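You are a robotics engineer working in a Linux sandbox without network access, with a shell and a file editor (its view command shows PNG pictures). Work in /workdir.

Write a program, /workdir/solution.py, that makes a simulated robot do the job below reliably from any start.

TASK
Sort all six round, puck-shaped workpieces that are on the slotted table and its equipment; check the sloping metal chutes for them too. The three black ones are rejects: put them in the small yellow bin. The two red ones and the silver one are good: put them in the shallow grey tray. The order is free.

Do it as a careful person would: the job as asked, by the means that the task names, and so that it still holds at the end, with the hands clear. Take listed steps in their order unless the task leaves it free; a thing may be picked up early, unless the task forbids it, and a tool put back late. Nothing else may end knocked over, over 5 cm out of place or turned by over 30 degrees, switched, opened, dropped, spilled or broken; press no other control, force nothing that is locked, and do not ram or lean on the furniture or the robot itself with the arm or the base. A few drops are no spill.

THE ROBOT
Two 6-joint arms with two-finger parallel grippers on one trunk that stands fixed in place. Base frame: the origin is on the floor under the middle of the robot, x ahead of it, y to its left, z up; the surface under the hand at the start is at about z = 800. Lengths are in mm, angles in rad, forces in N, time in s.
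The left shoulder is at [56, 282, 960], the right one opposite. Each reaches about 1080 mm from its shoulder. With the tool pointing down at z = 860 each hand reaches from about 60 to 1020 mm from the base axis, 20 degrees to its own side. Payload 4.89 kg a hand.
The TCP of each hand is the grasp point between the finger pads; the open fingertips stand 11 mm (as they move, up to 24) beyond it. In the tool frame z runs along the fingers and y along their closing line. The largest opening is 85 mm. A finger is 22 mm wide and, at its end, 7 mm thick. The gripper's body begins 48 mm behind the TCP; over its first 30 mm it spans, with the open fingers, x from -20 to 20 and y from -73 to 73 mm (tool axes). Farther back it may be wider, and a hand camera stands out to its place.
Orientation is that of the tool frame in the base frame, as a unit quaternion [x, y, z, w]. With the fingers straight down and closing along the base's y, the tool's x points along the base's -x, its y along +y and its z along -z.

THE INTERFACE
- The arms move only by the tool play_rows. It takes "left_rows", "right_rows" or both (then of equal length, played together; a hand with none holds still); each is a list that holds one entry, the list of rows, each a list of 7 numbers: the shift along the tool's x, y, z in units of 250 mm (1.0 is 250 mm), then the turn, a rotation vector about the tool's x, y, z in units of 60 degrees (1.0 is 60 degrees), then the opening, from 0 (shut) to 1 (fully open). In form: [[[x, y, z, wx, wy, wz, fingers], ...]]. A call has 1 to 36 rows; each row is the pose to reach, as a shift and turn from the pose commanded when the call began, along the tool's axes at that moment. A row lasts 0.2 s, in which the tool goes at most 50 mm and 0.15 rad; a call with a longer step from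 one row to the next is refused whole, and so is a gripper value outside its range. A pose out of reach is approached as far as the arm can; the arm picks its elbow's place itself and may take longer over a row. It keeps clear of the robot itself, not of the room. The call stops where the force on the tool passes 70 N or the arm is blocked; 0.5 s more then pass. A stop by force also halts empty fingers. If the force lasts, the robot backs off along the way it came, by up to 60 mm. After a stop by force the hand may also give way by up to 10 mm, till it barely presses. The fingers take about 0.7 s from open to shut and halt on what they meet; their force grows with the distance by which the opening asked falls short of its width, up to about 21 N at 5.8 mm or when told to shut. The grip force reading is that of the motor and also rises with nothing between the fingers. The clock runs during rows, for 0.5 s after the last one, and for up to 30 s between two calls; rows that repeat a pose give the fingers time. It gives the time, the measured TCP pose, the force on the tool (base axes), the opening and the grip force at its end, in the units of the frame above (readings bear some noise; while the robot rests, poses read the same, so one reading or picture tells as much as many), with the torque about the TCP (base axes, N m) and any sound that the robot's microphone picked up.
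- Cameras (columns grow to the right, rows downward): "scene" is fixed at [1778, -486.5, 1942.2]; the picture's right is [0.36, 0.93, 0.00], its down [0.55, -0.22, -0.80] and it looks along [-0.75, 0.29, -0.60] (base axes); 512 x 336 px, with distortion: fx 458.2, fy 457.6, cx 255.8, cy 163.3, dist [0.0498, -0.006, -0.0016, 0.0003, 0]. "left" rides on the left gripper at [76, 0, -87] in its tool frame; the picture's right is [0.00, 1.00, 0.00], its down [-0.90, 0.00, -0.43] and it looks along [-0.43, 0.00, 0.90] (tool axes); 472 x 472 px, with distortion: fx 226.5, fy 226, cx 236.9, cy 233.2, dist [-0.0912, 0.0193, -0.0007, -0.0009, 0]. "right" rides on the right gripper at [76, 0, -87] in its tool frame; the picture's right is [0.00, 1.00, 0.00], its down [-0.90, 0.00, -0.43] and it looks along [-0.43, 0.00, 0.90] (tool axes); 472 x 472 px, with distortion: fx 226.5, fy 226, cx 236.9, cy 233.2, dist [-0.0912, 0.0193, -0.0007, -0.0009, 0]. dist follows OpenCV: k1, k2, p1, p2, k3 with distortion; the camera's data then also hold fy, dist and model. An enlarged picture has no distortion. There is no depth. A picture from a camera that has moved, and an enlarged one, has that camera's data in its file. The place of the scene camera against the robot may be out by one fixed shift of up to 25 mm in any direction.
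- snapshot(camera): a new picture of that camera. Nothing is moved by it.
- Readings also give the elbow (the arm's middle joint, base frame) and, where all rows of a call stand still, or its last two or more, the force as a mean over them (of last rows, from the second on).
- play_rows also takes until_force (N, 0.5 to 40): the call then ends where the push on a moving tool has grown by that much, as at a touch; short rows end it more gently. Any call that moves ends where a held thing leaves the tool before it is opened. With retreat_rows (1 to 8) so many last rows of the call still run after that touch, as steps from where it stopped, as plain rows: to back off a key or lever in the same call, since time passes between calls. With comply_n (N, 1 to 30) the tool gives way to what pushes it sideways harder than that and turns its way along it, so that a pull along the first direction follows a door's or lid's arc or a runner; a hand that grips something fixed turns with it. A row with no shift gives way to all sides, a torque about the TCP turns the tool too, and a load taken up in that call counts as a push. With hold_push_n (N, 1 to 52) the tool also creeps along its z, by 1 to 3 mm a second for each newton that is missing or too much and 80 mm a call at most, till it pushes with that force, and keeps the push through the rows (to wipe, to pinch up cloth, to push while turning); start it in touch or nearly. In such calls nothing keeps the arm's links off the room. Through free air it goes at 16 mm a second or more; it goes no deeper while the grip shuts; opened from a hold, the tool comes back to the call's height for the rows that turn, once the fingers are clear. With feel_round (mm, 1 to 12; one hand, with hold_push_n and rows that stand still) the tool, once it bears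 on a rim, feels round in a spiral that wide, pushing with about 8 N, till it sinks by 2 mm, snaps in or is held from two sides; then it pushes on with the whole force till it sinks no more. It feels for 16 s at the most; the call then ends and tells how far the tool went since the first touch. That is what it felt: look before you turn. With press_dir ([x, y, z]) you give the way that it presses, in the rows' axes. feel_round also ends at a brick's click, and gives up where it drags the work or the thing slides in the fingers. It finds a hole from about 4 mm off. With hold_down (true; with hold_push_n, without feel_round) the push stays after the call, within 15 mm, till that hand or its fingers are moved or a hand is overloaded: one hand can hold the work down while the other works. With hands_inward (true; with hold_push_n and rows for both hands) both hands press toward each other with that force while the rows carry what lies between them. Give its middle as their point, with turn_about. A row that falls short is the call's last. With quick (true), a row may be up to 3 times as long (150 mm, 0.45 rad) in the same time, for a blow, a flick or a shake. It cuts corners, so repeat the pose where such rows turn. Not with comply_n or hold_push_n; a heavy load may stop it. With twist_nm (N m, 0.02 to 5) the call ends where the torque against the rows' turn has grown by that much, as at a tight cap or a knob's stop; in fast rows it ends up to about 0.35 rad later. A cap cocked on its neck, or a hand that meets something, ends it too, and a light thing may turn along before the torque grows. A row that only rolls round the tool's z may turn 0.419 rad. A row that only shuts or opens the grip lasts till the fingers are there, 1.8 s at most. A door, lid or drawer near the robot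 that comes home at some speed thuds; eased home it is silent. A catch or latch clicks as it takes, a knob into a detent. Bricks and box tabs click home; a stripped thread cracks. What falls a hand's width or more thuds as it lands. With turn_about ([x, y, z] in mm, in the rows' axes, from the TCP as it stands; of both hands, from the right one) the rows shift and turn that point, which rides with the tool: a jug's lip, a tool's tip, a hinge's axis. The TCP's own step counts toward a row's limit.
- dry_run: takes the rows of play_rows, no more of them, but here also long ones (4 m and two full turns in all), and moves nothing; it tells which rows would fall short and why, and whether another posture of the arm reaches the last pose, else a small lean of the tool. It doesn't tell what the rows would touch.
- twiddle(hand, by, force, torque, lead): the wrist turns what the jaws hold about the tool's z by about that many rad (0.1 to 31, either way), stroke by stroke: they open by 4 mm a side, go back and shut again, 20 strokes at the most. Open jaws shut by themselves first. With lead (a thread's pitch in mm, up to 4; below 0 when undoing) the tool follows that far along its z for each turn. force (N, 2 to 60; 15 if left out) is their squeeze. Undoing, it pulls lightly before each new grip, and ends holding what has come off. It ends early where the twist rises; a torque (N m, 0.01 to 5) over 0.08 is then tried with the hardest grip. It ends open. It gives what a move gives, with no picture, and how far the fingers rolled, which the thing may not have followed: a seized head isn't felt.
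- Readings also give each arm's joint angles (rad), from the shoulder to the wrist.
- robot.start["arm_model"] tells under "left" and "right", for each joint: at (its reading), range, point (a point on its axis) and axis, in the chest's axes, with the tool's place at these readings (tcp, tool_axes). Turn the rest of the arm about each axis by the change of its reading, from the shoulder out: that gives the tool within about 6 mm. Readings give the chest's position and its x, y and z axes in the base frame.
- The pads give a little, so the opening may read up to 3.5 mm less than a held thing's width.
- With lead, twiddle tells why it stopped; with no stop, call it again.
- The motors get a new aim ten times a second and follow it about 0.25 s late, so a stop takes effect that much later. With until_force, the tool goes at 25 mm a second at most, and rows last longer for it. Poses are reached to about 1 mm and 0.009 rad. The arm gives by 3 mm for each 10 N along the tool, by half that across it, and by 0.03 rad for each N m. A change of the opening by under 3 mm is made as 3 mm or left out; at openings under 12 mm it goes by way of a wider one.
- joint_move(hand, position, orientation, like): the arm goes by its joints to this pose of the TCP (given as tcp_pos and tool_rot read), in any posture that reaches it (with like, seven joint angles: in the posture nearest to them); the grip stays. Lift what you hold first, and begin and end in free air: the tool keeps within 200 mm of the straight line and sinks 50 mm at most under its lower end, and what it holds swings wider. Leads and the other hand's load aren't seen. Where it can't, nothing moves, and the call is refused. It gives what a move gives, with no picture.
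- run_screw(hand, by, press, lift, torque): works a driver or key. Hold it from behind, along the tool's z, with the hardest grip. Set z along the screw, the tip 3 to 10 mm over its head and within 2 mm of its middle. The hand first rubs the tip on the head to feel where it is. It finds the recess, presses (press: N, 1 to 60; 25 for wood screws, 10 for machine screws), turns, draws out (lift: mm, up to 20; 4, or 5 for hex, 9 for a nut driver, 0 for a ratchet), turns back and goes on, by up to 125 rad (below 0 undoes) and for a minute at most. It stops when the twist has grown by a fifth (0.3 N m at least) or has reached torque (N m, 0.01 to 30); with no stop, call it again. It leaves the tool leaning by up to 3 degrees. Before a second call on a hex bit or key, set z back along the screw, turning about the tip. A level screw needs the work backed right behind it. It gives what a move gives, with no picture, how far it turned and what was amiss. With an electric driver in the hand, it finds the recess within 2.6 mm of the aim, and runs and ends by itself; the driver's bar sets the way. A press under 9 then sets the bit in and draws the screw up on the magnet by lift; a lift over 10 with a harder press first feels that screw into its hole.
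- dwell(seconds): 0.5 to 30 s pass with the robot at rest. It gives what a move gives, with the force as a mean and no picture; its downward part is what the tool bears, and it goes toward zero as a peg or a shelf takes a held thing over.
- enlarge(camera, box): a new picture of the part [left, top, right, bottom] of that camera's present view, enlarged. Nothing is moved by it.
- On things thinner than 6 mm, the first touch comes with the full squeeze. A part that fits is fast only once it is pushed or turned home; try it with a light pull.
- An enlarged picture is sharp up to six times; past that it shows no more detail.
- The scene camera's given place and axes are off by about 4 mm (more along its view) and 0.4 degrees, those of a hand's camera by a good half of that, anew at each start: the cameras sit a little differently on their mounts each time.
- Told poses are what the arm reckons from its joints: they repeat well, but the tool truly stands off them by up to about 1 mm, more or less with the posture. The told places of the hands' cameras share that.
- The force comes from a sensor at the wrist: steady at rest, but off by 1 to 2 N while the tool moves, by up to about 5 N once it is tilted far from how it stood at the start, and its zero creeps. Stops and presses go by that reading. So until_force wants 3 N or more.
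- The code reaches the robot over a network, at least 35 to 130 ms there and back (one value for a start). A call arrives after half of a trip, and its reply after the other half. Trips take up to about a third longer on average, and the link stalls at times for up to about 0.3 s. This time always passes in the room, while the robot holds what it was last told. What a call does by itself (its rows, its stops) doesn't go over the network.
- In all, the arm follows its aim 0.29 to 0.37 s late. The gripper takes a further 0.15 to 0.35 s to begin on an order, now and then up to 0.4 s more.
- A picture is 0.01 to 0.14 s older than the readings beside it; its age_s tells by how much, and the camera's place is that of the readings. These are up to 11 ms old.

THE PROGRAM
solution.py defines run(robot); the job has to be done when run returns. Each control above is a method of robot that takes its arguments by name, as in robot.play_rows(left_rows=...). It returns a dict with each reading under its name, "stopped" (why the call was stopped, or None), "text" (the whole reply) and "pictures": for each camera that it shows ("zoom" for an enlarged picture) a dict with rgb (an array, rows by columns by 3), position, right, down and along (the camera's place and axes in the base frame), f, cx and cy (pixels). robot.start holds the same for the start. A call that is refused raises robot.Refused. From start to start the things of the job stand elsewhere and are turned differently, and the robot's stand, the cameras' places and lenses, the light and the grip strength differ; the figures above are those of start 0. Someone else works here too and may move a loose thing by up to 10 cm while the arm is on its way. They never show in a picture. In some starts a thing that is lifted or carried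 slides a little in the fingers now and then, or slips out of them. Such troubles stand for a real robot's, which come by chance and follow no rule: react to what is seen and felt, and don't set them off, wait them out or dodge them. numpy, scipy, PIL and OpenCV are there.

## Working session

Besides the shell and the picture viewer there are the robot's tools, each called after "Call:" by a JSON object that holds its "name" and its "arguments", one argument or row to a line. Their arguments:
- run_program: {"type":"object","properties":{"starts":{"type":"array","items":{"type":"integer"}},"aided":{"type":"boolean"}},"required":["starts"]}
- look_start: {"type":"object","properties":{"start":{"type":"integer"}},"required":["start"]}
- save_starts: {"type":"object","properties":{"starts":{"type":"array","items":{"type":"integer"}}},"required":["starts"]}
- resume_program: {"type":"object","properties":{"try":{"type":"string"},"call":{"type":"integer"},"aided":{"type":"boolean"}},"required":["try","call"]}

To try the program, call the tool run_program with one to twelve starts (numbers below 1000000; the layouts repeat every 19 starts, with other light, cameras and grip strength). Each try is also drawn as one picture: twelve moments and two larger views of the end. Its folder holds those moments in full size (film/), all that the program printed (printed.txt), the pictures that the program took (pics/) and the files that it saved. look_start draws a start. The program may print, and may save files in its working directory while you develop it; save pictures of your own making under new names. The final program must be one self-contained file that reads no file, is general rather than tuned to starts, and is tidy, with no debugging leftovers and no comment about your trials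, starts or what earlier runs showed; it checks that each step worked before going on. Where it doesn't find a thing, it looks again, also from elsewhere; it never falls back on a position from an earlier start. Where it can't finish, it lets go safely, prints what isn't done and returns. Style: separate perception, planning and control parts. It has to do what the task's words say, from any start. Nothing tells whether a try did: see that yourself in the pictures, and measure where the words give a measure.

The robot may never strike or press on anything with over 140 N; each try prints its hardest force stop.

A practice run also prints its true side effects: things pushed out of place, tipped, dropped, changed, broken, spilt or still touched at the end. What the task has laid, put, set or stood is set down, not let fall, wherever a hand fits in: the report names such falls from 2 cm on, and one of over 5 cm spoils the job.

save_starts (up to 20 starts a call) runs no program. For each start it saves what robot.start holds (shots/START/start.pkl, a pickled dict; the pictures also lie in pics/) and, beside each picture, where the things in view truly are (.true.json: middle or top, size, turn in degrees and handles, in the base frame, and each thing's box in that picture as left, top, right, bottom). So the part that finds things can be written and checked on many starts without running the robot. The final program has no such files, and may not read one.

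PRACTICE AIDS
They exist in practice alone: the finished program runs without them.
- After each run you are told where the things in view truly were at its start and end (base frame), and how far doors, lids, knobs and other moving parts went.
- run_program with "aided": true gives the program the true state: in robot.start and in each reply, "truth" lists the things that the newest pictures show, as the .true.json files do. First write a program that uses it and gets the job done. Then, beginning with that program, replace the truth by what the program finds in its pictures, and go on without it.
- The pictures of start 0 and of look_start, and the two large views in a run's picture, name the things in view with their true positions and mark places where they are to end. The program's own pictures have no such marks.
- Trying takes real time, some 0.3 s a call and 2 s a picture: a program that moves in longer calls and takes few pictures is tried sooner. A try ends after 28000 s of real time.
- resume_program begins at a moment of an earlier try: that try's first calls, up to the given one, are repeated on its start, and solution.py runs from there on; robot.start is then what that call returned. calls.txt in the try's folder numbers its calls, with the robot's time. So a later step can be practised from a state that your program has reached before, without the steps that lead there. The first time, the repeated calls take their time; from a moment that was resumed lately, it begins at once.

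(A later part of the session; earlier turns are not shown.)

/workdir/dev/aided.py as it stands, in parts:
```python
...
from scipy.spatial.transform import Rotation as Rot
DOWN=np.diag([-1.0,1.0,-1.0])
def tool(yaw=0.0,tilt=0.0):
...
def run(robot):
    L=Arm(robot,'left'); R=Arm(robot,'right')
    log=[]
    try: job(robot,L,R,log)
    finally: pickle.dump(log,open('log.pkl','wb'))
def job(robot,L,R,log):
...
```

Call:
{"name": "run_program", "arguments": {
  "starts": [1,2,3,4],
  "aided": true
}}

```text
start 1: the program ran to its end; ended at 176 s after 146 calls; force stops 0; side effects: none; picture: runs/005_start1/film.png
truly, at the start (base frame, mm): black workpiece middle [298.0, 81.0, 811.0], turned -50.0 degrees; yellow reject tray middle [420.0, -172.0, 820.0], turned -99.0 degrees; black workpiece middle [822.0, -180.0, 843.0], turned -90.0 degrees; black workpiece middle [822.0, -223.0, 852.0], turned -90.0 degrees; red workpiece middle [461.0, 49.0, 812.0], turned -25.0 degrees; grey stock tray top [340.0, 250.0, 803.0], turned -90.0 degrees; red workpiece middle [347.0, -4.0, 812.0], turned 169.0 degrees; silver workpiece middle [266.0, -74.0, 812.0], turned 119.0 degrees; near arm forearm middle [558.0, -337.0, 950.0], turned to 48.0 degrees (shut -30.0, open 60.0); near arm upper link middle [615.0, -347.0, 957.0], turned to 0.0 degrees (shut -12.0, open 40.0); steel pallet three middle [550.0, 160.0, 810.0], turned -90.0 degrees; near arm wrist middle [488.0, -337.0, 866.0], turned to 2.0 degrees (shut -60.0, open 70.0); near arm turret middle [626.0, -333.0, 871.0], turned to 0.0 degrees (shut -110.0, open 12.0); near arm right jaw middle [450.0, -319.0, 818.0], slid to -0.0 (shut -4.0, open 17.0); near arm left jaw middle [450.0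, -355.0, 818.0], slid to -0.0 (shut -4.0, open 17.0); grey stock tray middle [340.0, 250.0, 811.0], turned -90.0 degrees
truly, at the end (base frame, mm): black workpiece middle [414.0, -199.0, 815.0], turned 81.0 degrees; yellow reject tray middle [420.0, -172.0, 820.0], turned -99.0 degrees; black workpiece middle [399.0, -154.0, 815.0], turned -9.0 degrees; black workpiece middle [445.0, -162.0, 815.0], turned -99.0 degrees; red workpiece middle [340.0, 305.0, 816.0], turned -114.0 degrees; grey stock tray top [340.0, 250.0, 803.0], turned -90.0 degrees; red workpiece middle [341.0, 250.0, 816.0], turned 79.0 degrees; silver workpiece middle [341.0, 196.0, 816.0], turned 29.0 degrees; near arm forearm middle [558.0, -337.0, 950.0], turned to 48.0 degrees (shut -30.0, open 60.0); near arm wrist middle [488.0, -337.0, 866.0], turned to 2.0 degrees (shut -60.0, open 70.0); near arm upper link middle [615.0, -347.0, 957.0], turned to 0.0 degrees (shut -12.0, open 40.0); near arm right jaw middle [450.0, -319.0, 818.0], slid to -0.0 (shut -4.0, open 17.0); near arm left jaw middle [450.0, -355.0, 818.0], slid to -0.0 (shut -4.0, open 17.0); steel pallet two middle [550.0, 408.0, 810.0], turned -90.0 degrees; grey stock tray middle [340.0, 250.0, 811.0], turned -90.0 degrees; near arm turret middle [626.0, -333.0, 871.0], turned to 0.0 degrees (shut -110.0, open 12.0)
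truly, parts that move: near arm forearm turns from -30 (shut) to 60 (open) degrees: 48 at the start, 48 to 48 on the way, 48 at the end; near arm upper link turns from -12 (shut) to 40 (open) degrees: 0 at the start, 0 to 0 on the way, 0 at the end; near arm wrist turns from -60 (shut) to 70 (open) degrees: 2 at the start, 2 to 2 on the way, 2 at the end; near arm turret turns from -110 (shut) to 12 (open) degrees: 0 at the start, 0 to 0 on the way, 0 at the end; near arm right jaw slides from -4 (shut) to 17 (open) mm: -0 at the start, -0 to -0 on the way, -0 at the end; near arm left jaw slides from -4 (shut) to 17 (open) mm: -0 at the start, -0 to -0 on the way, -0 at the end; far arm upper link turns from -12 (shut) to 40 (open) degrees: 0 at the start, 0 to 0 on the way, 0 at the end; far arm turret turns from -40 (shut) to 110 (open) degrees: -0 at the start, -0 to -0 on the way, -0 at the end
5] w 40.0 F [0.4, -0.5, -1.4] t 139.9 []
   snap 48 above [('red wo', (340.0, 250.0, 861.0), 1, None)]
left -> [340.  250.  838.2] at [339.6 249.5 837.7] w 40.0 F [-0.4, -0.9, -0.6] t 142.2 []
left -> [340.  250.  822.2] at [340.5 250.6 830.4] w 40.0 F [0.7, -0.4, 1.0] t 144.0 ["stopped in row 6 (left hand): the force on the tool changed by as much as was asked; the commanded pose now lies on the row's line, as far along as the tool got"]
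   touch: floor at 803.1999999999999
left grip 47 47.6 0.1 F [0.4, -0.5, 0.5] t 145.3
left -> [340.  250.  875.2] at [339.4 249.6 875. ] w 47.6 F [0.1, -0.2, -0.2] t 146.6 []
left -> [340. 190. 980.] at [339.9 190.3 979.9] w 85.2 F [0.5, -0.4, -0.3] t 148.0 []
   snap 49 placed [('red wo', (341.0, 251.0, 816.0), 0, None)]
left -> [339.9 190.3 979.9] at [340.2 190.3 979.9] w 85.2 F [0.4, -0.4, -0.4] t 149.1 []
left -> [296. -74. 962.] at [295.1 -74.2 962.4] w 85.2 F [0.6, 0.0, -0.2] t 152.2 []
   snap 50 hover []
   snap 51 hoverz []
left -> [266.  -74.  876.7] at [266.2 -73.6 877. ] w 60.4 F [0.3, -0.4, -0.3] t 153.8 []
   snap 52 close []
   snap 53 closez []
left -> [266.  -74.  826.7] at [266.5 -74.4 826.6] w 60.4 F [-0.1, 0.5, -0.5] t 156.8 []
left grip 0 40.0 42.2 F [-0.2, 0.3, 0.0] t 158.9
left -> [266.  -74.  875.2] at [265.6 -74.1 874.9] w 40.0 F [0.4, -0.3, -1.3] t 160.4 []
   snap 54 lifted [('silver', (265.0, -74.0, 861.0), 0, None)]
left -> [340.  174.  875.2] at [339.3 174.4 873.5] w 40.0 F [0.2, -0.7, -0.3] t 163.6 []
   snap 55 dest [('silver', (340.0, 175.0, 859.0), 0, None)]
left -> [340.  195.  875.2] at [340.  194.7 875.5] w 40.0 F [0.1, -0.1, -1.3] t 164.7 []
   snap 56 above [('silver', (340.0, 195.0, 861.0), 0, None)]
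left -> [340.  195.  838.2] at [340.3 195.6 838.7] w 40.0 F [0.4, -0.4, -0.8] t 167.0 []
left -> [340.  195.  822.2] at [340.3 195.5 830.9] w 40.0 F [0.4, -0.3, 0.6] t 168.9 ["stopped in row 7 (left hand): the force on the tool changed by as much as was asked; the commanded pose now lies on the row's line, as far along as the tool got"]
   touch: floor at 803.6999999999999
left grip 47 46.8 0.0 F [0.5, -0.2, 0.2] t 170.2
left -> [340.  195.  875.2] at [339.9 194.9 875.5] w 46.8 F [-0.3, -0.5, -1.1] t 171.5 []
left -> [340. 190. 980.] at [339.8 190.1 979.5] w 85.2 F [0.6, -0.3, -0.6] t 172.9 []
   snap 57 placed [('red wo', (341.0, 250.0, 816.0), 0, None), ('silver', (341.0, 196.0, 816.0), 0, None)]
left -> [ 380  420 1120] at [ 379.3  419.8 1120.9] w 85.2 F [0.3, -0.8, -0.6] t 176.1 []

start 2: the simulator could not run this start; take another

start 3: the program ran to its end; ended at 176 s after 146 calls; force stops 0; side effects: none; picture: runs/005_start3/film.png
truly, at the start (base frame, mm): black workpiece middle [356.0, 270.0, 811.0], turned -119.0 degrees; yellow reject tray middle [488.0, -5.0, 820.0], turned -141.0 degrees; black workpiece middle [872.0, -131.0, 843.0], turned -90.0 degrees; black workpiece middle [872.0, -173.0, 852.0], turned -90.0 degrees; red workpiece middle [298.0, 146.0, 812.0], turned 89.0 degrees; grey stock tray top [390.0, 501.0, 803.0], turned -90.0 degrees; red workpiece middle [477.0, 172.0, 812.0], turned 100.0 degrees; silver workpiece middle [365.0, -25.0, 812.0], turned -22.0 degrees; near arm forearm middle [608.0, -287.0, 950.0], turned to 48.0 degrees (shut -30.0, open 60.0); near arm upper link middle [665.0, -297.0, 957.0], turned to 0.0 degrees (shut -12.0, open 40.0); near arm wrist middle [538.0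, -287.0, 866.0], turned to 2.0 degrees (shut -60.0, open 70.0); near arm turret middle [676.0, -284.0, 871.0], turned to 0.0 degrees (shut -110.0, open 12.0); near arm right jaw middle [500.0, -269.0, 818.0], slid to -0.0 (shut -4.0, open 17.0); steel pallet three middle [600.0, 210.0, 810.0], turned -90.0 degrees; near arm left jaw middle [500.0, -305.0, 818.0], slid to -0.0 (shut -4.0, open 17.0); steel pallet two middle [600.0, 458.0, 810.0], turned -90.0 degrees
truly, at the end (base frame, mm): black workpiece middle [466.0, -22.0, 815.0], turned -80.0 degrees; yellow reject tray middle [488.0, -5.0, 820.0], turned -141.0 degrees; black workpiece middle [483.0, 22.0, 815.0], turned -51.0 degrees; black workpiece middle [514.0, -15.0, 815.0], turned -141.0 degrees; red workpiece middle [390.0, 501.0, 816.0], turned -1.0 degrees; grey stock tray top [390.0, 501.0, 803.0], turned -90.0 degrees; red workpiece middle [390.0, 556.0, 816.0], turned 10.0 degrees; silver workpiece middle [391.0, 447.0, 816.0], turned -112.0 degrees; near arm forearm middle [608.0, -287.0, 950.0], turned to 48.0 degrees (shut -30.0, open 60.0); near arm wrist middle [538.0, -287.0, 866.0], turned to 2.0 degrees (shut -60.0, open 70.0); grey stock tray middle [390.0, 501.0, 811.0], turned -90.0 degrees; near arm right jaw middle [500.0, -269.0, 818.0], slid to -0.0 (shut -4.0, open 17.0); near arm left jaw middle [500.0, -305.0, 818.0], slid to -0.0 (shut -4.0, open 17.0); near arm upper link middle [665.0, -297.0, 957.0], turned to 0.0 degrees (shut -12.0, open 40.0); steel pallet two middle [600.0, 458.0, 810.0], turned -90.0 degrees; red air valve middle [465.0, -319.0, 751.0], turned to 0.0 degrees (shut 0.0, open 90.0)
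truly, parts that move: near arm forearm turns from -30 (shut) to 60 (open) degrees: 48 at the start, 48 to 48 on the way, 48 at the end; near arm upper link turns from -12 (shut) to 40 (open) degrees: 0 at the start, 0 to 0 on the way, 0 at the end; near arm wrist turns from -60 (shut) to 70 (open) degrees: 2 at the start, 2 to 2 on the way, 2 at the end; near arm turret turns from -110 (shut) to 12 (open) degrees: 0 at the start, 0 to 0 on the way, 0 at the end; near arm right jaw slides from -4 (shut) to 17 (open) mm: -0 at the start, -0 to -0 on the way, -0 at the end; near arm left jaw slides from -4 (shut) to 17 (open) mm: -0 at the start, -0 to -0 on the way, -0 at the end; far arm turret turns from -40 (shut) to 110 (open) degrees: -0 at the start, -0 to -0 on the way, -0 at the end; far arm upper link turns from -12 (shut) to 40 (open) degrees: 0 at the start, 0 to 0 on the way, 0 at the end
0, 425.0, 861.0), 0, None)]
left -> [390.  501.  875.2] at [390.1 501.2 875. ] w 40.1 F [-0.3, 0.0, -0.9] t 138.8 []
   snap 48 above [('red wo', (390.0, 501.0, 861.0), 0, None)]
left -> [390.  501.  838.2] at [389.8 500.6 838.1] w 40.1 F [-0.2, -0.2, 0.0] t 141.3 []
left -> [390.  501.  822.2] at [390.2 500.8 830.2] w 40.1 F [-0.4, -0.1, 0.7] t 143.2 ["stopped in row 6 (left hand): the force on the tool changed by as much as was asked; the commanded pose now lies on the row's line, as far along as the tool got"]
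   touch: floor at 803.0
left grip 47 47.5 0.1 F [-0.5, 0.0, 0.4] t 144.5
left -> [390.  501.  875.2] at [389.9 500.8 875. ] w 47.5 F [-0.4, 0.6, -0.3] t 146.0 []
left -> [390. 441. 980.] at [390.  440.8 980.4] w 85.2 F [0.1, 0.4, -0.5] t 147.3 []
   snap 49 placed [('red wo', (390.0, 501.0, 816.0), 0, None)]
left -> [390.  440.8 980.4] at [390.2 440.9 980.5] w 85.2 F [0.1, 0.4, 0.0] t 148.4 []
left -> [395. -25. 962.] at [395.7 -25.7 961.8] w 85.2 F [-0.3, 0.3, 0.1] t 151.6 []
   snap 50 hover []
   snap 51 hoverz []
left -> [365.  -25.  876.7] at [365.2 -25.  877.2] w 60.5 F [0.0, -0.2, 0.3] t 153.1 []
   snap 52 close []
   snap 53 closez []
left -> [365.  -25.  826.7] at [365.9 -24.7 826.1] w 60.5 F [0.0, 0.0, 0.0] t 156.1 []
left grip 0 39.6 32.0 F [-0.3, 0.5, 0.0] t 158.3
left -> [365.  -25.  875.2] at [364.5 -25.  875.2] w 39.6 F [-0.3, -0.2, -1.4] t 159.8 []
   snap 54 lifted [('silver', (363.0, -25.0, 862.0), 0, None)]
left -> [390.  425.  875.2] at [391.4 424.6 875.7] w 39.6 F [-0.5, 0.0, -1.0] t 163.9 []
   snap 55 dest [('silver', (391.0, 425.0, 862.0), 0, None)]
left -> [390.  446.  875.2] at [389.6 445.9 875.2] w 39.6 F [-0.2, 0.0, -0.5] t 164.9 []
   snap 56 above [('silver', (390.0, 446.0, 861.0), 0, None)]
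left -> [390.  446.  838.2] at [390.5 446.2 838.6] w 39.6 F [0.1, -0.1, -1.0] t 167.3 []
left -> [390.  446.  822.2] at [390.4 446.  830.5] w 39.6 F [0.3, 0.2, 0.6] t 169.2 ["stopped in row 7 (left hand): the force on the tool changed by as much as was asked; the commanded pose now lies on the row's line, as far along as the tool got"]
   touch: floor at 803.3
left grip 47 46.8 0.2 F [-0.6, 0.4, -0.1] t 170.6
left -> [390.  446.  875.2] at [389.6 446.2 874.7] w 46.8 F [0.1, 0.3, -0.8] t 171.9 []
left -> [390. 441. 980.] at [389.6 441.5 980.5] w 85.2 F [-0.4, 0.1, -0.2] t 173.2 []
   snap 57 placed [('silver', (391.0, 447.0, 816.0), 0, None)]
left -> [ 380  420 1120] at [ 380.3  419.5 1119.9] w 85.2 F [0.0, 0.6, -0.3] t 176.4 []

start 4: the program ran to its end; ended at 172 s after 146 calls; force stops 0; side effects: none; picture: runs/005_start4/film.png
truly, at the start (base frame, mm): black workpiece middle [384.0, 92.0, 811.0], turned 77.0 degrees; yellow reject tray middle [320.0, -45.0, 820.0], turned -17.0 degrees; black workpiece middle [822.0, -131.0, 843.0], turned -90.0 degrees; black workpiece middle [822.0, -173.0, 852.0], turned -90.0 degrees; red workpiece middle [230.0, 112.0, 812.0], turned -111.0 degrees; grey stock tray top [405.0, 350.0, 803.0], turned -90.0 degrees; red workpiece middle [458.0, 109.0, 812.0], turned -78.0 degrees; silver workpiece middle [311.0, 73.0, 812.0], turned 85.0 degrees; near arm forearm middle [558.0, -287.0, 950.0], turned to 48.0 degrees (shut -30.0, open 60.0); near arm upper link middle [615.0, -297.0, 957.0], turned to 0.0 degrees (shut -12.0, open 40.0); near arm wrist middle [488.0, -287.0, 866.0], turned to 2.0 degrees (shut -60.0, open 70.0); near arm turret middle [626.0, -284.0, 871.0], turned to 0.0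 degrees (shut -110.0, open 12.0); steel pallet two middle [550.0, 458.0, 810.0], turned -90.0 degrees; near arm right jaw middle [450.0, -269.0, 818.0], slid to -0.0 (shut -4.0, open 17.0); near arm left jaw middle [450.0, -305.0, 818.0], slid to -0.0 (shut -4.0, open 17.0); steel pallet three middle [550.0, 210.0, 810.0], turned -90.0 degrees
truly, at the end (base frame, mm): black workpiece middle [346.0, -53.0, 815.0], turned 60.0 degrees; yellow reject tray middle [320.0, -45.0, 820.0], turned -17.0 degrees; black workpiece middle [300.0, -63.0, 815.0], turned 73.0 degrees; black workpiece middle [314.0, -17.0, 815.0], turned -17.0 degrees; red workpiece middle [405.0, 405.0, 816.0], turned 159.0 degrees; grey stock tray top [405.0, 350.0, 803.0], turned -90.0 degrees; red workpiece middle [405.0, 350.0, 816.0], turned -167.0 degrees; silver workpiece middle [405.0, 295.0, 816.0], turned -45.0 degrees; near arm forearm middle [558.0, -287.0, 950.0], turned to 48.0 degrees (shut -30.0, open 60.0); near arm wrist middle [488.0, -287.0, 866.0], turned to 2.0 degrees (shut -60.0, open 70.0); near arm upper link middle [615.0, -297.0, 957.0], turned to 0.0 degrees (shut -12.0, open 40.0); near arm right jaw middle [450.0, -269.0, 818.0], slid to -0.0 (shut -4.0, open 17.0); near arm left jaw middle [450.0, -305.0, 818.0], slid to -0.0 (shut -4.0, open 17.0); grey stock tray middle [405.0, 350.0, 811.0], turned -90.0 degrees; near arm turret middle [626.0, -284.0, 871.0], turned to 0.0 degrees (shut -110.0, open 12.0); steel pallet two middle [550.0, 458.0, 810.0], turned -90.0 degrees
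truly, parts that move: near arm forearm turns from -30 (shut) to 60 (open) degrees: 48 at the start, 48 to 48 on the way, 48 at the end; near arm upper link turns from -12 (shut) to 40 (open) degrees: 0 at the start, 0 to 0 on the way, 0 at the end; near arm wrist turns from -60 (shut) to 70 (open) degrees: 2 at the start, 2 to 2 on the way, 2 at the end; near arm turret turns from -110 (shut) to 12 (open) degrees: 0 at the start, 0 to 0 on the way, 0 at the end; near arm right jaw slides from -4 (shut) to 17 (open) mm: -0 at the start, -0 to -0 on the way, -0 at the end; near arm left jaw slides from -4 (shut) to 17 (open) mm: -0 at the start, -0 to -0 on the way, -0 at the end; far arm upper link turns from -12 (shut) to 40 (open) degrees: 0 at the start, 0 to 0 on the way, 0 at the end; far arm turret turns from -40 (shut) to 110 (open) degrees: -0 at the start, -0 to -0 on the way, -0 at the end
 861.0), 0, None)]
left -> [405.  350.  875.2] at [404.5 349.7 874.9] w 40.0 F [0.6, -0.3, -1.0] t 133.5 []
   snap 48 above [('red wo', (405.0, 350.0, 861.0), 0, None)]
left -> [405.  350.  838.2] at [405.7 350.3 838.6] w 40.0 F [0.2, -0.1, 0.0] t 135.8 []
left -> [405.  350.  822.2] at [405.2 350.1 830.3] w 40.0 F [0.2, -0.2, 1.0] t 137.8 ["stopped in row 7 (left hand): the force on the tool changed by as much as was asked; the commanded pose now lies on the row's line, as far along as the tool got"]
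   touch: floor at 803.0999999999999
left grip 47 47.5 0.1 F [-0.1, -0.1, 0.6] t 139.1
left -> [405.  350.  875.2] at [405.  349.7 875.5] w 47.5 F [-0.1, 0.3, 0.3] t 140.4 []
left -> [405. 290. 980.] at [405.2 289.7 979.8] w 85.1 F [0.2, 0.5, -0.5] t 141.8 []
   snap 49 placed [('red wo', (405.0, 350.0, 816.0), 0, None)]
left -> [405.2 289.7 979.8] at [405.3 289.6 979.8] w 85.1 F [0.1, 0.6, -0.8] t 142.8 []
left -> [341.  73. 962.] at [339.7  73.8 961.1] w 85.1 F [0.3, 0.6, 0.5] t 145.9 []
   snap 50 hover []
   snap 51 hoverz []
left -> [311.   73.  876.7] at [311.   72.6 877.2] w 60.5 F [-0.2, -0.7, 0.1] t 148.0 []
   snap 52 close []
   snap 53 closez []
left -> [311.   73.  826.7] at [310.8  72.7 827.1] w 60.5 F [0.3, -0.1, 0.4] t 150.9 []
left grip 0 40.0 34.7 F [0.1, 0.1, 0.3] t 153.2
left -> [311.   73.  875.2] at [311.1  73.8 874.6] w 40.0 F [0.0, -0.3, -1.0] t 154.7 []
   snap 54 lifted [('silver', (311.0, 74.0, 860.0), 1, None)]
left -> [405.  274.  875.2] at [404.5 273.8 874.6] w 40.0 F [0.0, -0.7, -0.7] t 158.9 []
   snap 55 dest [('silver', (405.0, 274.0, 860.0), 0, None)]
left -> [405.  295.  875.2] at [404.4 295.2 875.5] w 40.0 F [0.0, -0.4, -1.0] t 159.9 []
   snap 56 above [('silver', (405.0, 295.0, 861.0), 0, None)]
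left -> [405.  295.  838.2] at [404.8 295.3 838.2] w 40.0 F [0.0, 0.2, -0.2] t 162.2 []
left -> [405.  295.  822.2] at [405.3 294.8 831.2] w 40.0 F [0.1, -0.1, 0.5] t 164.1 ["stopped in row 7 (left hand): the force on the tool changed by as much as was asked; the commanded pose now lies on the row's line, as far along as the tool got"]
   touch: floor at 804.0
left grip 47 46.9 0.2 F [0.3, -0.1, 0.3] t 165.7
left -> [405.  295.  875.2] at [405.1 294.8 875.2] w 46.9 F [-0.1, -0.2, 0.2] t 167.0 []
left -> [405. 290. 980.] at [404.7 289.7 980. ] w 85.1 F [0.0, 0.2, 0.0] t 168.3 []
   snap 57 placed [('silver', (405.0, 295.0, 816.0), 0, None)]
left -> [ 380  420 1120] at [ 380.8  420.4 1120. ] w 85.1 F [-0.1, -0.6, -0.6] t 171.5 []
```

```bash
cd /workdir; for d in runs/005*; do echo $d; grep -n "left the tool\|MOVED\|LOST\|blocked\|thud\|Trace" $d/printed.txt | cut -c1-250; done
```

```text
runs/005_start1
runs/005_start3
runs/005_start4
```

```bash
cd /workdir; python3 - <<'E'
s=open('dev/aided.py').read()
s=s.replace("DOWN=np.diag","LINES=[]\ndef print(*a): LINES.append(' '.join(map(str,a)))\nDOWN=np.diag",1)
s=s.replace("    finally: pickle.dump(log,open('log.pkl','wb'))","    finally: pickle.dump(log,open('log.pkl','wb')); open('lines.txt','w').write('\\n'.join(LINES))")
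open('dev/aided.py','w').write(s)
E
cp dev/aided.py solution.py
```

```text
(no output)
```

Call:
{"name": "run_program", "arguments": {
  "starts": [21,5,7,11,12,13,17,18],
  "aided": true
}}

```text
start 21: the program ran to its end; ended at 186 s after 160 calls; force stops 0; side effects: none; picture: runs/006_start21/film.png
truly, at the start (base frame, mm): black workpiece middle [362.0, 75.0, 811.0], turned -177.0 degrees; yellow reject tray middle [376.0, -137.0, 820.0], turned 23.0 degrees; black workpiece middle [822.0, -181.0, 843.0], turned -90.0 degrees; black workpiece middle [822.0, -223.0, 852.0], turned -90.0 degrees; red workpiece middle [258.0, 134.0, 812.0], turned 72.0 degrees; grey stock tray top [282.0, 300.0, 803.0], turned -90.0 degrees; red workpiece middle [362.0, 143.0, 812.0], turned -115.0 degrees; silver workpiece middle [257.0, 51.0, 812.0], turned 59.0 degrees; near arm forearm middle [558.0, -337.0, 950.0], turned to 48.0 degrees (shut -30.0, open 60.0); near arm upper link middle [615.0, -347.0, 957.0], turned to 0.0 degrees (shut -12.0, open 40.0); near arm turret middle [626.0, -334.0, 871.0], turned to 0.0 degrees (shut -110.0, open 12.0); near arm wrist middle [488.0, -337.0, 866.0], turned to 2.0 degrees (shut -60.0, open 70.0); near arm right jaw middle [450.0, -319.0, 818.0], slid to -0.0 (shut -4.0, open 17.0); near arm left jaw middle [450.0, -355.0, 818.0], slid to -0.0 (shut -4.0, open 17.0); steel pallet three middle [550.0, 160.0, 810.0], turned -90.0 degrees; steel pallet two middle [550.0, 408.0, 810.0], turned -90.0 degrees
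truly, at the end (base frame, mm): black workpiece middle [402.0, -126.0, 815.0], turned -104.0 degrees; yellow reject tray middle [376.0, -137.0, 820.0], turned 23.0 degrees; black workpiece middle [373.0, -164.0, 815.0], turned -26.0 degrees; black workpiece middle [354.0, -121.0, 815.0], turned -154.0 degrees; red workpiece middle [282.0, 300.0, 816.0], turned 43.0 degrees; grey stock tray top [282.0, 300.0, 803.0], turned -90.0 degrees; red workpiece middle [283.0, 356.0, 816.0], turned -128.0 degrees; silver workpiece middle [283.0, 246.0, 816.0], turned -37.0 degrees; near arm forearm middle [558.0, -337.0, 950.0], turned to 48.0 degrees (shut -30.0, open 60.0); near arm wrist middle [488.0, -337.0, 866.0], turned to 2.0 degrees (shut -60.0, open 70.0); near arm upper link middle [615.0, -347.0, 957.0], turned to 0.0 degrees (shut -12.0, open 40.0); near arm right jaw middle [450.0, -319.0, 818.0], slid to -0.0 (shut -4.0, open 17.0); near arm left jaw middle [450.0, -355.0, 818.0], slid to -0.0 (shut -4.0, open 17.0); grey stock tray middle [282.0, 300.0, 811.0], turned -90.0 degrees; steel pallet two middle [550.0, 408.0, 810.0], turned -90.0 degrees; near arm turret middle [626.0, -334.0, 871.0], turned to 0.0 degrees (shut -110.0, open 12.0)
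truly, parts that move: near arm forearm turns from -30 (shut) to 60 (open) degrees: 48 at the start, 48 to 48 on the way, 48 at the end; near arm upper link turns from -12 (shut) to 40 (open) degrees: 0 at the start, 0 to 0 on the way, 0 at the end; near arm turret turns from -110 (shut) to 12 (open) degrees: 0 at the start, 0 to 0 on the way, 0 at the end; near arm wrist turns from -60 (shut) to 70 (open) degrees: 2 at the start, 2 to 2 on the way, 2 at the end; near arm right jaw slides from -4 (shut) to 17 (open) mm: -0 at the start, -0 to -0 on the way, -0 at the end; near arm left jaw slides from -4 (shut) to 17 (open) mm: -0 at the start, -0 to -0 on the way, -0 at the end; far arm upper link turns from -12 (shut) to 40 (open) degrees: 0 at the start, 0 to 0 on the way, 0 at the end; far arm turret turns from -40 (shut) to 110 (open) degrees: -0 at the start, -0 to -0 on the way, -0 at the end

start 5: the program ran to its end; ended at 186 s after 170 calls; force stops 0; side effects: none; picture: runs/006_start5/film.png
truly, at the start (base frame, mm): black workpiece middle [469.0, 49.0, 811.0], turned 152.0 degrees; yellow reject tray middle [282.0, 29.0, 820.0], turned -102.0 degrees; black workpiece middle [822.0, -180.0, 843.0], turned -90.0 degrees; black workpiece middle [822.0, -223.0, 852.0], turned -90.0 degrees; red workpiece middle [449.0, 247.0, 812.0], turned -148.0 degrees; grey stock tray top [340.0, 432.0, 803.0], turned -90.0 degrees; red workpiece middle [327.0, 250.0, 812.0], turned 138.0 degrees; silver workpiece middle [226.0, 230.0, 812.0], turned 102.0 degrees; near arm forearm middle [558.0, -337.0, 950.0], turned to 48.0 degrees (shut -30.0, open 60.0); near arm upper link middle [615.0, -347.0, 957.0], turned to 0.0 degrees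 (shut -12.0, open 40.0); steel pallet two middle [550.0, 408.0, 810.0], turned -90.0 degrees; near arm turret middle [626.0, -333.0, 871.0], turned to 0.0 degrees (shut -110.0, open 12.0); near arm wrist middle [488.0, -337.0, 866.0], turned to 2.0 degrees (shut -60.0, open 70.0); near arm right jaw middle [450.0, -319.0, 818.0], slid to -0.0 (shut -4.0, open 17.0); grey stock tray middle [340.0, 432.0, 811.0], turned -90.0 degrees; near arm left jaw middle [450.0, -355.0, 818.0], slid to -0.0 (shut -4.0, open 17.0)
truly, at the end (base frame, mm): black workpiece middle [276.0, 3.0, 815.0], turned -141.0 degrees; yellow reject tray middle [282.0, 29.0, 820.0], turned -102.0 degrees; black workpiece middle [262.0, 48.0, 815.0], turned -12.0 degrees; black workpiece middle [309.0, 38.0, 815.0], turned -112.0 degrees; red workpiece middle [340.0, 433.0, 816.0], turned 122.0 degrees; grey stock tray top [340.0, 432.0, 803.0], turned -90.0 degrees; red workpiece middle [340.0, 487.0, 816.0], turned 47.0 degrees; silver workpiece middle [340.0, 378.0, 816.0], turned 12.0 degrees; near arm forearm middle [558.0, -337.0, 950.0], turned to 48.0 degrees (shut -30.0, open 60.0); near arm wrist middle [488.0, -337.0, 866.0], turned to 2.0 degrees (shut -60.0, open 70.0); near arm upper link middle [615.0, -347.0, 957.0], turned to 0.0 degrees (shut -12.0, open 40.0); grey stock tray middle [340.0, 432.0, 811.0], turned -90.0 degrees; near arm right jaw middle [450.0, -319.0, 818.0], slid to -0.0 (shut -4.0, open 17.0); near arm left jaw middle [450.0, -355.0, 818.0], slid to -0.0 (shut -4.0, open 17.0); steel pallet two middle [550.0, 408.0, 810.0], turned -90.0 degrees; near arm turret middle [626.0, -333.0, 871.0], turned to 0.0 degrees (shut -110.0, open 12.0)
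truly, parts that move: near arm forearm turns from -30 (shut) to 60 (open) degrees: 48 at the start, 48 to 48 on the way, 48 at the end; near arm upper link turns from -12 (shut) to 40 (open) degrees: 0 at the start, 0 to 0 on the way, 0 at the end; near arm turret turns from -110 (shut) to 12 (open) degrees: 0 at the start, 0 to 0 on the way, 0 at the end; near arm wrist turns from -60 (shut) to 70 (open) degrees: 2 at the start, 2 to 2 on the way, 2 at the end; near arm right jaw slides from -4 (shut) to 17 (open) mm: -0 at the start, -0 to -0 on the way, -0 at the end; near arm left jaw slides from -4 (shut) to 17 (open) mm: -0 at the start, -0 to -0 on the way, -0 at the end; far arm upper link turns from -12 (shut) to 40 (open) degrees: 0 at the start, 0 to 0 on the way, 0 at the end; far arm turret turns from -40 (shut) to 110 (open) degrees: -0 at the start, -0 to -0 on the way, -0 at the end

start 7: the program ran to its end; ended at 184 s after 168 calls; force stops 0; side effects: none; picture: runs/006_start7/film.png
truly, at the start (base frame, mm): black workpiece middle [499.0, 278.0, 811.0], turned 47.0 degrees; yellow reject tray middle [479.0, -64.0, 820.0], turned 98.0 degrees; black workpiece middle [872.0, -180.0, 843.0], turned -90.0 degrees; black workpiece middle [872.0, -223.0, 852.0], turned -90.0 degrees; red workpiece middle [328.0, 103.0, 812.0], turned -119.0 degrees; grey stock tray top [356.0, 300.0, 803.0], turned -90.0 degrees; red workpiece middle [481.0, 166.0, 812.0], turned 84.0 degrees; silver workpiece middle [433.0, 100.0, 812.0], turned -93.0 degrees; near arm forearm middle [608.0, -337.0, 950.0], turned to 48.0 degrees (shut -30.0, open 60.0); near arm upper link middle [665.0, -347.0, 957.0], turned to 0.0 degrees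 (shut -12.0, open 40.0); grey stock tray middle [356.0, 300.0, 811.0], turned -90.0 degrees; near arm wrist middle [538.0, -337.0, 866.0], turned to 2.0 degrees (shut -60.0, open 70.0); steel pallet two middle [600.0, 408.0, 810.0], turned -90.0 degrees; steel pallet three middle [600.0, 160.0, 810.0], turned -90.0 degrees; near arm turret middle [676.0, -333.0, 871.0], turned to 0.0 degrees (shut -110.0, open 12.0); near arm right jaw middle [500.0, -319.0, 818.0], slid to -0.0 (shut -4.0, open 17.0)
truly, at the end (base frame, mm): black workpiece middle [475.0, -38.0, 815.0], turned -30.0 degrees; yellow reject tray middle [479.0, -64.0, 820.0], turned 98.0 degrees; black workpiece middle [505.0, -74.0, 815.0], turned 14.0 degrees; black workpiece middle [458.0, -81.0, 815.0], turned -88.0 degrees; red workpiece middle [356.0, 298.0, 816.0], turned 151.0 degrees; grey stock tray top [356.0, 300.0, 803.0], turned -90.0 degrees; red workpiece middle [356.0, 353.0, 816.0], turned -8.0 degrees; silver workpiece middle [356.0, 244.0, 816.0], turned 177.0 degrees; near arm forearm middle [608.0, -337.0, 950.0], turned to 48.0 degrees (shut -30.0, open 60.0); near arm wrist middle [538.0, -337.0, 866.0], turned to 2.0 degrees (shut -60.0, open 70.0); grey stock tray middle [356.0, 300.0, 811.0], turned -90.0 degrees; near arm right jaw middle [500.0, -319.0, 818.0], slid to -0.0 (shut -4.0, open 17.0); near arm upper link middle [665.0, -347.0, 957.0], turned to 0.0 degrees (shut -12.0, open 40.0); near arm left jaw middle [500.0, -355.0, 818.0], slid to -0.0 (shut -4.0, open 17.0); steel pallet two middle [600.0, 408.0, 810.0], turned -90.0 degrees; near arm turret middle [676.0, -333.0, 871.0], turned to 0.0 degrees (shut -110.0, open 12.0)
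truly, parts that move: near arm forearm turns from -30 (shut) to 60 (open) degrees: 48 at the start, 48 to 48 on the way, 48 at the end; near arm upper link turns from -12 (shut) to 40 (open) degrees: 0 at the start, 0 to 0 on the way, 0 at the end; near arm wrist turns from -60 (shut) to 70 (open) degrees: 2 at the start, 2 to 2 on the way, 2 at the end; near arm turret turns from -110 (shut) to 12 (open) degrees: 0 at the start, 0 to 0 on the way, 0 at the end; near arm right jaw slides from -4 (shut) to 17 (open) mm: -0 at the start, -0 to -0 on the way, -0 at the end; near arm left jaw slides from -4 (shut) to 17 (open) mm: -0 at the start, -0 to -0 on the way, -0 at the end; far arm upper link turns from -12 (shut) to 40 (open) degrees: 0 at the start, 0 to 0 on the way, 0 at the end; far arm turret turns from -40 (shut) to 110 (open) degrees: -0 at the start, -0 to -0 on the way, -0 at the end

start 11: the program ran to its end; ended at 187 s after 180 calls; force stops 1, the hardest at 88 N; side effects: none; picture: runs/006_start11/film.png
truly, at the start (base frame, mm): black workpiece middle [471.0, 282.0, 811.0], turned -172.0 degrees; yellow reject tray middle [396.0, -83.0, 820.0], turned 86.0 degrees; black workpiece middle [822.0, -181.0, 843.0], turned -90.0 degrees; black workpiece middle [822.0, -223.0, 852.0], turned -90.0 degrees; red workpiece middle [320.0, 179.0, 812.0], turned 90.0 degrees; grey stock tray top [340.0, 388.0, 803.0], turned -90.0 degrees; red workpiece middle [431.0, 142.0, 812.0], turned 163.0 degrees; silver workpiece middle [245.0, -11.0, 812.0], turned 19.0 degrees; near arm forearm middle [558.0, -337.0, 950.0], turned to 48.0 degrees (shut -30.0, open 60.0); near arm upper link middle [615.0, -347.0, 957.0],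 turned to 0.0 degrees (shut -12.0, open 40.0); near arm wrist middle [488.0, -337.0, 866.0], turned to 2.0 degrees (shut -60.0, open 70.0); near arm turret middle [626.0, -334.0, 871.0], turned to 0.0 degrees (shut -110.0, open 12.0); steel pallet two middle [550.0, 408.0, 810.0], turned -90.0 degrees; near arm right jaw middle [450.0, -319.0, 818.0], slid to -0.0 (shut -4.0, open 17.0); near arm left jaw middle [450.0, -355.0, 818.0], slid to -0.0 (shut -4.0, open 17.0); steel pallet three middle [550.0, 160.0, 810.0], turned -90.0 degrees
truly, at the end (base frame, mm): black workpiece middle [471.0, 259.0, 811.0], turned 168.0 degrees; yellow reject tray middle [396.0, -83.0, 820.0], turned 86.0 degrees; black workpiece middle [418.0, -99.0, 815.0], turned -4.0 degrees; black workpiece middle [372.0, -96.0, 815.0], turned -94.0 degrees; red workpiece middle [340.0, 443.0, 816.0], turned 0.0 degrees; grey stock tray top [340.0, 388.0, 803.0], turned -90.0 degrees; red workpiece middle [340.0, 389.0, 816.0], turned 73.0 degrees; silver workpiece middle [340.0, 333.0, 816.0], turned -70.0 degrees; near arm forearm middle [558.0, -337.0, 950.0], turned to 48.0 degrees (shut -30.0, open 60.0); near arm wrist middle [488.0, -337.0, 866.0], turned to 2.0 degrees (shut -60.0, open 70.0); near arm upper link middle [615.0, -347.0, 957.0], turned to 0.0 degrees (shut -12.0, open 40.0); grey stock tray middle [340.0, 388.0, 811.0], turned -90.0 degrees; near arm right jaw middle [450.0, -319.0, 818.0], slid to -0.0 (shut -4.0, open 17.0); near arm left jaw middle [450.0, -355.0, 818.0], slid to -0.0 (shut -4.0, open 17.0); steel pallet two middle [550.0, 408.0, 810.0], turned -90.0 degrees; near arm turret middle [626.0, -334.0, 871.0], turned to 0.0 degrees (shut -110.0, open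 12.0)
truly, parts that move: near arm forearm turns from -30 (shut) to 60 (open) degrees: 48 at the start, 48 to 48 on the way, 48 at the end; near arm upper link turns from -12 (shut) to 40 (open) degrees: 0 at the start, 0 to 0 on the way, 0 at the end; near arm wrist turns from -60 (shut) to 70 (open) degrees: 2 at the start, 2 to 2 on the way, 2 at the end; near arm turret turns from -110 (shut) to 12 (open) degrees: 0 at the start, 0 to 0 on the way, 0 at the end; near arm right jaw slides from -4 (shut) to 17 (open) mm: -0 at the start, -0 to -0 on the way, -0 at the end; near arm left jaw slides from -4 (shut) to 17 (open) mm: -0 at the start, -0 to -0 on the way, -0 at the end; far arm upper link turns from -12 (shut) to 40 (open) degrees: 0 at the start, 0 to 0 on the way, 0 at the end; far arm turret turns from -40 (shut) to 110 (open) degrees: -0 at the start, -0 to -0 on the way, -0 at the end

start 12: the program ran to its end; ended at 213 s after 222 calls; force stops 0; side effects: none; picture: runs/006_start12/film.png
truly, at the start (base frame, mm): black workpiece middle [442.0, 7.0, 811.0], turned -104.0 degrees; yellow reject tray middle [314.0, -208.0, 820.0], turned -34.0 degrees; black workpiece middle [822.0, -231.0, 843.0], turned -90.0 degrees; black workpiece middle [822.0, -273.0, 852.0], turned -90.0 degrees; red workpiece middle [445.0, 202.0, 812.0], turned -161.0 degrees; grey stock tray top [298.0, 250.0, 803.0], turned -90.0 degrees; red workpiece middle [449.0, -199.0, 812.0], turned 103.0 degrees; silver workpiece middle [312.0, 67.0, 812.0], turned -14.0 degrees; near arm forearm middle [558.0, -387.0, 950.0], turned to 48.0 degrees (shut -30.0, open 60.0); near arm upper link middle [615.0, -397.0, 957.0], turned to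 0.0 degrees (shut -12.0, open 40.0); steel pallet three middle [550.0, 110.0, 810.0], turned -90.0 degrees; near arm turret middle [626.0, -384.0, 871.0], turned to 0.0 degrees (shut -110.0, open 12.0); near arm wrist middle [488.0, -387.0, 866.0], turned to 2.0 degrees (shut -60.0, open 70.0); steel pallet two middle [550.0, 358.0, 810.0], turned -90.0 degrees; near arm right jaw middle [450.0, -369.0, 818.0], slid to -0.0 (shut -4.0, open 17.0); near arm left jaw middle [450.0, -405.0, 818.0], slid to -0.0 (shut -4.0, open 17.0)
truly, at the end (base frame, mm): black workpiece middle [338.0, -223.0, 815.0], turned -132.0 degrees; yellow reject tray middle [314.0, -208.0, 820.0], turned -34.0 degrees; black workpiece middle [289.0, -220.0, 815.0], turned 48.0 degrees; black workpiece middle [316.0, -179.0, 815.0], turned -28.0 degrees; red workpiece middle [299.0, 305.0, 816.0], turned 109.0 degrees; grey stock tray top [298.0, 250.0, 803.0], turned -90.0 degrees; red workpiece middle [449.0, -199.0, 812.0], turned 103.0 degrees; silver workpiece middle [299.0, 251.0, 816.0], turned -101.0 degrees; near arm forearm middle [558.0, -387.0, 950.0], turned to 48.0 degrees (shut -30.0, open 60.0); near arm wrist middle [488.0, -387.0, 866.0], turned to 2.0 degrees (shut -60.0, open 70.0); near arm upper link middle [615.0, -397.0, 957.0], turned to 0.0 degrees (shut -12.0, open 40.0); near arm right jaw middle [450.0, -369.0, 818.0], slid to -0.0 (shut -4.0, open 17.0); near arm left jaw middle [450.0, -405.0, 818.0], slid to -0.0 (shut -4.0, open 17.0); steel pallet two middle [550.0, 358.0, 810.0], turned -90.0 degrees; grey stock tray middle [298.0, 250.0, 811.0], turned -90.0 degrees; near arm turret middle [626.0, -384.0, 871.0], turned to 0.0 degrees (shut -110.0,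 open 12.0)
truly, parts that move: near arm forearm turns from -30 (shut) to 60 (open) degrees: 48 at the start, 48 to 48 on the way, 48 at the end; near arm upper link turns from -12 (shut) to 40 (open) degrees: 0 at the start, 0 to 0 on the way, 0 at the end; near arm turret turns from -110 (shut) to 12 (open) degrees: 0 at the start, 0 to 0 on the way, 0 at the end; near arm wrist turns from -60 (shut) to 70 (open) degrees: 2 at the start, 2 to 2 on the way, 2 at the end; near arm right jaw slides from -4 (shut) to 17 (open) mm: -0 at the start, -0 to -0 on the way, -0 at the end; near arm left jaw slides from -4 (shut) to 17 (open) mm: -0 at the start, -0 to -0 on the way, -0 at the end; far arm upper link turns from -12 (shut) to 40 (open) degrees: 0 at the start, 0 to 0 on the way, 0 at the end; far arm turret turns from -40 (shut) to 110 (open) degrees: -0 at the start, -0 to -0 on the way, -0 at the end

start 13: the program ran to its end; ended at 170 s after 146 calls; force stops 0; side effects: none; picture: runs/006_start13/film.png
truly, at the start (base frame, mm): black workpiece middle [436.0, 247.0, 811.0], turned 96.0 degrees; yellow reject tray middle [439.0, -49.0, 821.0], turned 60.0 degrees; black workpiece middle [822.0, -130.0, 843.0], turned -90.0 degrees; black workpiece middle [822.0, -173.0, 852.0], turned -90.0 degrees; red workpiece middle [317.0, 18.0, 812.0], turned -111.0 degrees; grey stock tray top [340.0, 416.0, 803.0], turned -90.0 degrees; red workpiece middle [387.0, 108.0, 812.0], turned 118.0 degrees; silver workpiece middle [275.0, 115.0, 812.0], turned -168.0 degrees; near arm forearm middle [558.0, -287.0, 950.0], turned to 48.0 degrees (shut -30.0, open 60.0); near arm upper link middle [615.0, -297.0, 957.0], turned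 to 0.0 degrees (shut -12.0, open 40.0); near arm wrist middle [488.0, -287.0, 866.0], turned to 2.0 degrees (shut -60.0, open 70.0); near arm turret middle [626.0, -283.0, 871.0], turned to 0.0 degrees (shut -110.0, open 12.0); near arm right jaw middle [450.0, -269.0, 818.0], slid to -0.0 (shut -4.0, open 17.0); steel pallet three middle [550.0, 210.0, 810.0], turned -90.0 degrees; near arm left jaw middle [450.0, -305.0, 818.0], slid to -0.0 (shut -4.0, open 17.0); steel pallet two middle [550.0, 458.0, 810.0], turned -90.0 degrees
truly, at the end (base frame, mm): black workpiece middle [453.0, -25.0, 817.0], turned -165.0 degrees; yellow reject tray middle [439.0, -49.0, 821.0], turned 60.0 degrees; black workpiece middle [454.0, -73.0, 817.0], turned -30.0 degrees; black workpiece middle [411.0, -49.0, 816.0], turned -120.0 degrees; red workpiece middle [340.0, 360.0, 816.0], turned 159.0 degrees; grey stock tray top [340.0, 416.0, 803.0], turned -90.0 degrees; red workpiece middle [340.0, 415.0, 816.0], turned 28.0 degrees; silver workpiece middle [340.0, 469.0, 816.0], turned 102.0 degrees; near arm forearm middle [558.0, -287.0, 950.0], turned to 48.0 degrees (shut -30.0, open 60.0); near arm wrist middle [488.0, -287.0, 866.0], turned to 2.0 degrees (shut -60.0, open 70.0); near arm upper link middle [615.0, -297.0, 957.0], turned to 0.0 degrees (shut -12.0, open 40.0); near arm right jaw middle [450.0, -269.0, 818.0], slid to -0.0 (shut -4.0, open 17.0); grey stock tray middle [340.0, 416.0, 811.0], turned -90.0 degrees; near arm left jaw middle [450.0, -305.0, 818.0], slid to -0.0 (shut -4.0, open 17.0); near arm turret middle [626.0, -283.0, 871.0], turned to 0.0 degrees (shut -110.0, open 12.0); steel pallet two middle [550.0, 458.0, 810.0], turned -90.0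 degrees
truly, parts that move: near arm forearm turns from -30 (shut) to 60 (open) degrees: 48 at the start, 48 to 48 on the way, 48 at the end; near arm upper link turns from -12 (shut) to 40 (open) degrees: 0 at the start, 0 to 0 on the way, 0 at the end; near arm wrist turns from -60 (shut) to 70 (open) degrees: 2 at the start, 2 to 2 on the way, 2 at the end; near arm turret turns from -110 (shut) to 12 (open) degrees: 0 at the start, 0 to 0 on the way, 0 at the end; near arm right jaw slides from -4 (shut) to 17 (open) mm: -0 at the start, -0 to -0 on the way, -0 at the end; near arm left jaw slides from -4 (shut) to 17 (open) mm: -0 at the start, -0 to -0 on the way, -0 at the end; far arm turret turns from -40 (shut) to 110 (open) degrees: -0 at the start, -0 to -0 on the way, -0 at the end; far arm upper link turns from -12 (shut) to 40 (open) degrees: 0 at the start, 0 to 0 on the way, 0 at the end

start 17: the program ran to its end; ended at 197 s after 157 calls; force stops 0; side effects: none; picture: runs/006_start17/film.png
truly, at the start (base frame, mm): black workpiece middle [479.0, 120.0, 811.0], turned -92.0 degrees; yellow reject tray middle [314.0, -20.0, 820.0], turned -145.0 degrees; black workpiece middle [872.0, -131.0, 843.0], turned -90.0 degrees; black workpiece middle [872.0, -173.0, 852.0], turned -90.0 degrees; red workpiece middle [389.0, 131.0, 812.0], turned 92.0 degrees; grey stock tray top [390.0, 290.0, 803.0], turned -90.0 degrees; red workpiece middle [512.0, 2.0, 812.0], turned -18.0 degrees; silver workpiece middle [495.0, -104.0, 812.0], turned -11.0 degrees; near arm forearm middle [608.0, -287.0, 950.0], turned to 48.0 degrees (shut -30.0, open 60.0); near arm upper link middle [665.0, -297.0, 957.0], turned to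 0.0 degrees (shut -12.0, open 40.0); near arm wrist middle [538.0, -287.0, 866.0], turned to 2.0 degrees (shut -60.0, open 70.0); steel pallet three middle [600.0, 210.0, 810.0], turned -90.0 degrees; near arm turret middle [676.0, -284.0, 871.0], turned to 0.0 degrees (shut -110.0, open 12.0); grey stock tray middle [390.0, 290.0, 811.0], turned -90.0 degrees; near arm right jaw middle [500.0, -269.0, 818.0], slid to -0.0 (shut -4.0, open 17.0); near arm left jaw middle [500.0, -305.0, 818.0], slid to -0.0 (shut -4.0, open 17.0)
truly, at the end (base frame, mm): black workpiece middle [292.0, -35.0, 815.0], turned -57.0 degrees; yellow reject tray middle [314.0, -20.0, 820.0], turned -145.0 degrees; black workpiece middle [312.0, 9.0, 815.0], turned -55.0 degrees; black workpiece middle [340.0, -30.0, 815.0], turned -138.0 degrees; red workpiece middle [391.0, 347.0, 816.0], turned 72.0 degrees; grey stock tray top [390.0, 290.0, 803.0], turned -90.0 degrees; red workpiece middle [391.0, 291.0, 816.0], turned -108.0 degrees; silver workpiece middle [391.0, 237.0, 816.0], turned -99.0 degrees; near arm forearm middle [608.0, -287.0, 950.0], turned to 48.0 degrees (shut -30.0, open 60.0); near arm wrist middle [538.0, -287.0, 866.0], turned to 2.0 degrees (shut -60.0, open 70.0); near arm right jaw middle [500.0, -269.0, 818.0], slid to -0.0 (shut -4.0, open 17.0); near arm left jaw middle [500.0, -305.0, 818.0], slid to -0.0 (shut -4.0, open 17.0); near arm upper link middle [665.0, -297.0, 957.0], turned to 0.0 degrees (shut -12.0, open 40.0); grey stock tray middle [390.0, 290.0, 811.0], turned -90.0 degrees; steel pallet two middle [600.0, 458.0, 810.0], turned -90.0 degrees; red air valve middle [465.0, -319.0, 751.0], turned to 0.0 degrees (shut 0.0, open 90.0)
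truly, parts that move: near arm forearm turns from -30 (shut) to 60 (open) degrees: 48 at the start, 48 to 48 on the way, 48 at the end; near arm upper link turns from -12 (shut) to 40 (open) degrees: 0 at the start, 0 to 0 on the way, 0 at the end; near arm wrist turns from -60 (shut) to 70 (open) degrees: 2 at the start, 2 to 2 on the way, 2 at the end; near arm turret turns from -110 (shut) to 12 (open) degrees: 0 at the start, 0 to 0 on the way, 0 at the end; near arm right jaw slides from -4 (shut) to 17 (open) mm: -0 at the start, -0 to -0 on the way, -0 at the end; near arm left jaw slides from -4 (shut) to 17 (open) mm: -0 at the start, -0 to -0 on the way, -0 at the end; far arm upper link turns from -12 (shut) to 40 (open) degrees: 0 at the start, 0 to 0 on the way, 0 at the end; far arm turret turns from -40 (shut) to 110 (open) degrees: -0 at the start, -0 to -0 on the way, -0 at the end

start 18: the simulator could not run this start; take another
```

```bash
cd /workdir; for d in runs/006*; do echo $d; grep -n "left the tool\|MOVED\|LOST\|blocked\|thud\|Trace" $d/lines.txt | cut -c1-250; done
```

```text
runs/006_start11
72:right -> [471.  282.  875.2] at [471.3 281.1 867.5] w 0.0 F [0.3, -0.2, -0.2] t 72.1 ['stopped in row 2 (right hand): the held thing left the tool; the commanded pose is now the measured one']
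94:right -> [471.  255.  875.2] at [470.7 255.3 865.6] w 0.0 F [0.0, -0.5, -0.8] t 92.1 ['stops so far: 1, the hardest at 88 N', 'stopped in row 3 (right hand): the held thing left the tool; the commanded pose is now the measured one']
105:right -> [471.  255.  875.2] at [470.9 255.3 874.6] w 0.0 F [0.1, -0.4, -0.2] t 101.2 ['stops so far: 1, the hardest at 88 N', 'stopped in row 2 (right hand): the held thing left the tool; the commanded pose is now the measured one']
116:right -> [471.  255.  875.2] at [471.4 254.2 874. ] w 0.0 F [0.0, 0.0, -0.4] t 110.4 ['stops so far: 1, the hardest at 88 N', 'stopped in row 2 (right hand): the held thing left the tool; the commanded pose is now the measured one']
runs/006_start12
26:right -> [620.  -61.  877.2] at [639.6 -63.5 877.8] w 17.2 F [0.2, 0.2, 0.2] t 24.1 ['stopped in row 7 (right hand): the held thing left the tool; the commanded pose is now the measured one']
38:right -> [709.   74.  880.2] at [708.   13.3 867.5] w 28.4 F [0.2, 0.7, -0.2] t 35.1 ['stopped in row 4 (right hand): the held thing left the tool; the commanded pose is now the measured one']
52:right -> [708.   87.  880.2] at [707.8  31.2 868.6] w 0.0 F [0.3, -0.3, 0.0] t 47.2 ['stopped in row 4 (right hand): the held thing left the tool; the commanded pose is now the measured one']
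runs/006_start13
runs/006_start17
runs/006_start21
24:right -> [822.  -31.  882.2] at [822.2 -99.5 882.4] w 4.8 F [-0.3, 0.0, -0.4] t 22.0 ['stopped in row 7 (right hand): the held thing left the tool; the commanded pose is now the measured one']
runs/006_start5
52:right -> [356.3  13.2 878.2] at [539.  -32.9 878.6] w 0.0 F [0.8, -0.1, 0.4] t 54.0 ['stopped in row 4 (right hand): the held thing left the tool; the commanded pose is now the measured one']
85:right -> [469.   49.  875.2] at [468.9  49.3 875.7] w 28.3 F [-0.3, 0.1, 0.7] t 85.9 ['stopped in row 4 (right hand): the held thing left the tool; the commanded pose is now the measured one']
runs/006_start7
26:right -> [620.  -10.  877.2] at [620.1 -10.3 877.3] w 0.0 F [-0.1, 0.2, -0.1] t 24.5 ['stopped in row 9 (right hand): the held thing left the tool; the commanded pose is now the measured one']
106:left -> [481.  166.  875.2] at [481.4 166.  874.1] w 0.0 F [-0.3, -0.4, -1.0] t 109.0 ['stopped in row 4 (left hand): the held thing left the tool; the commanded pose is now the measured one']
```

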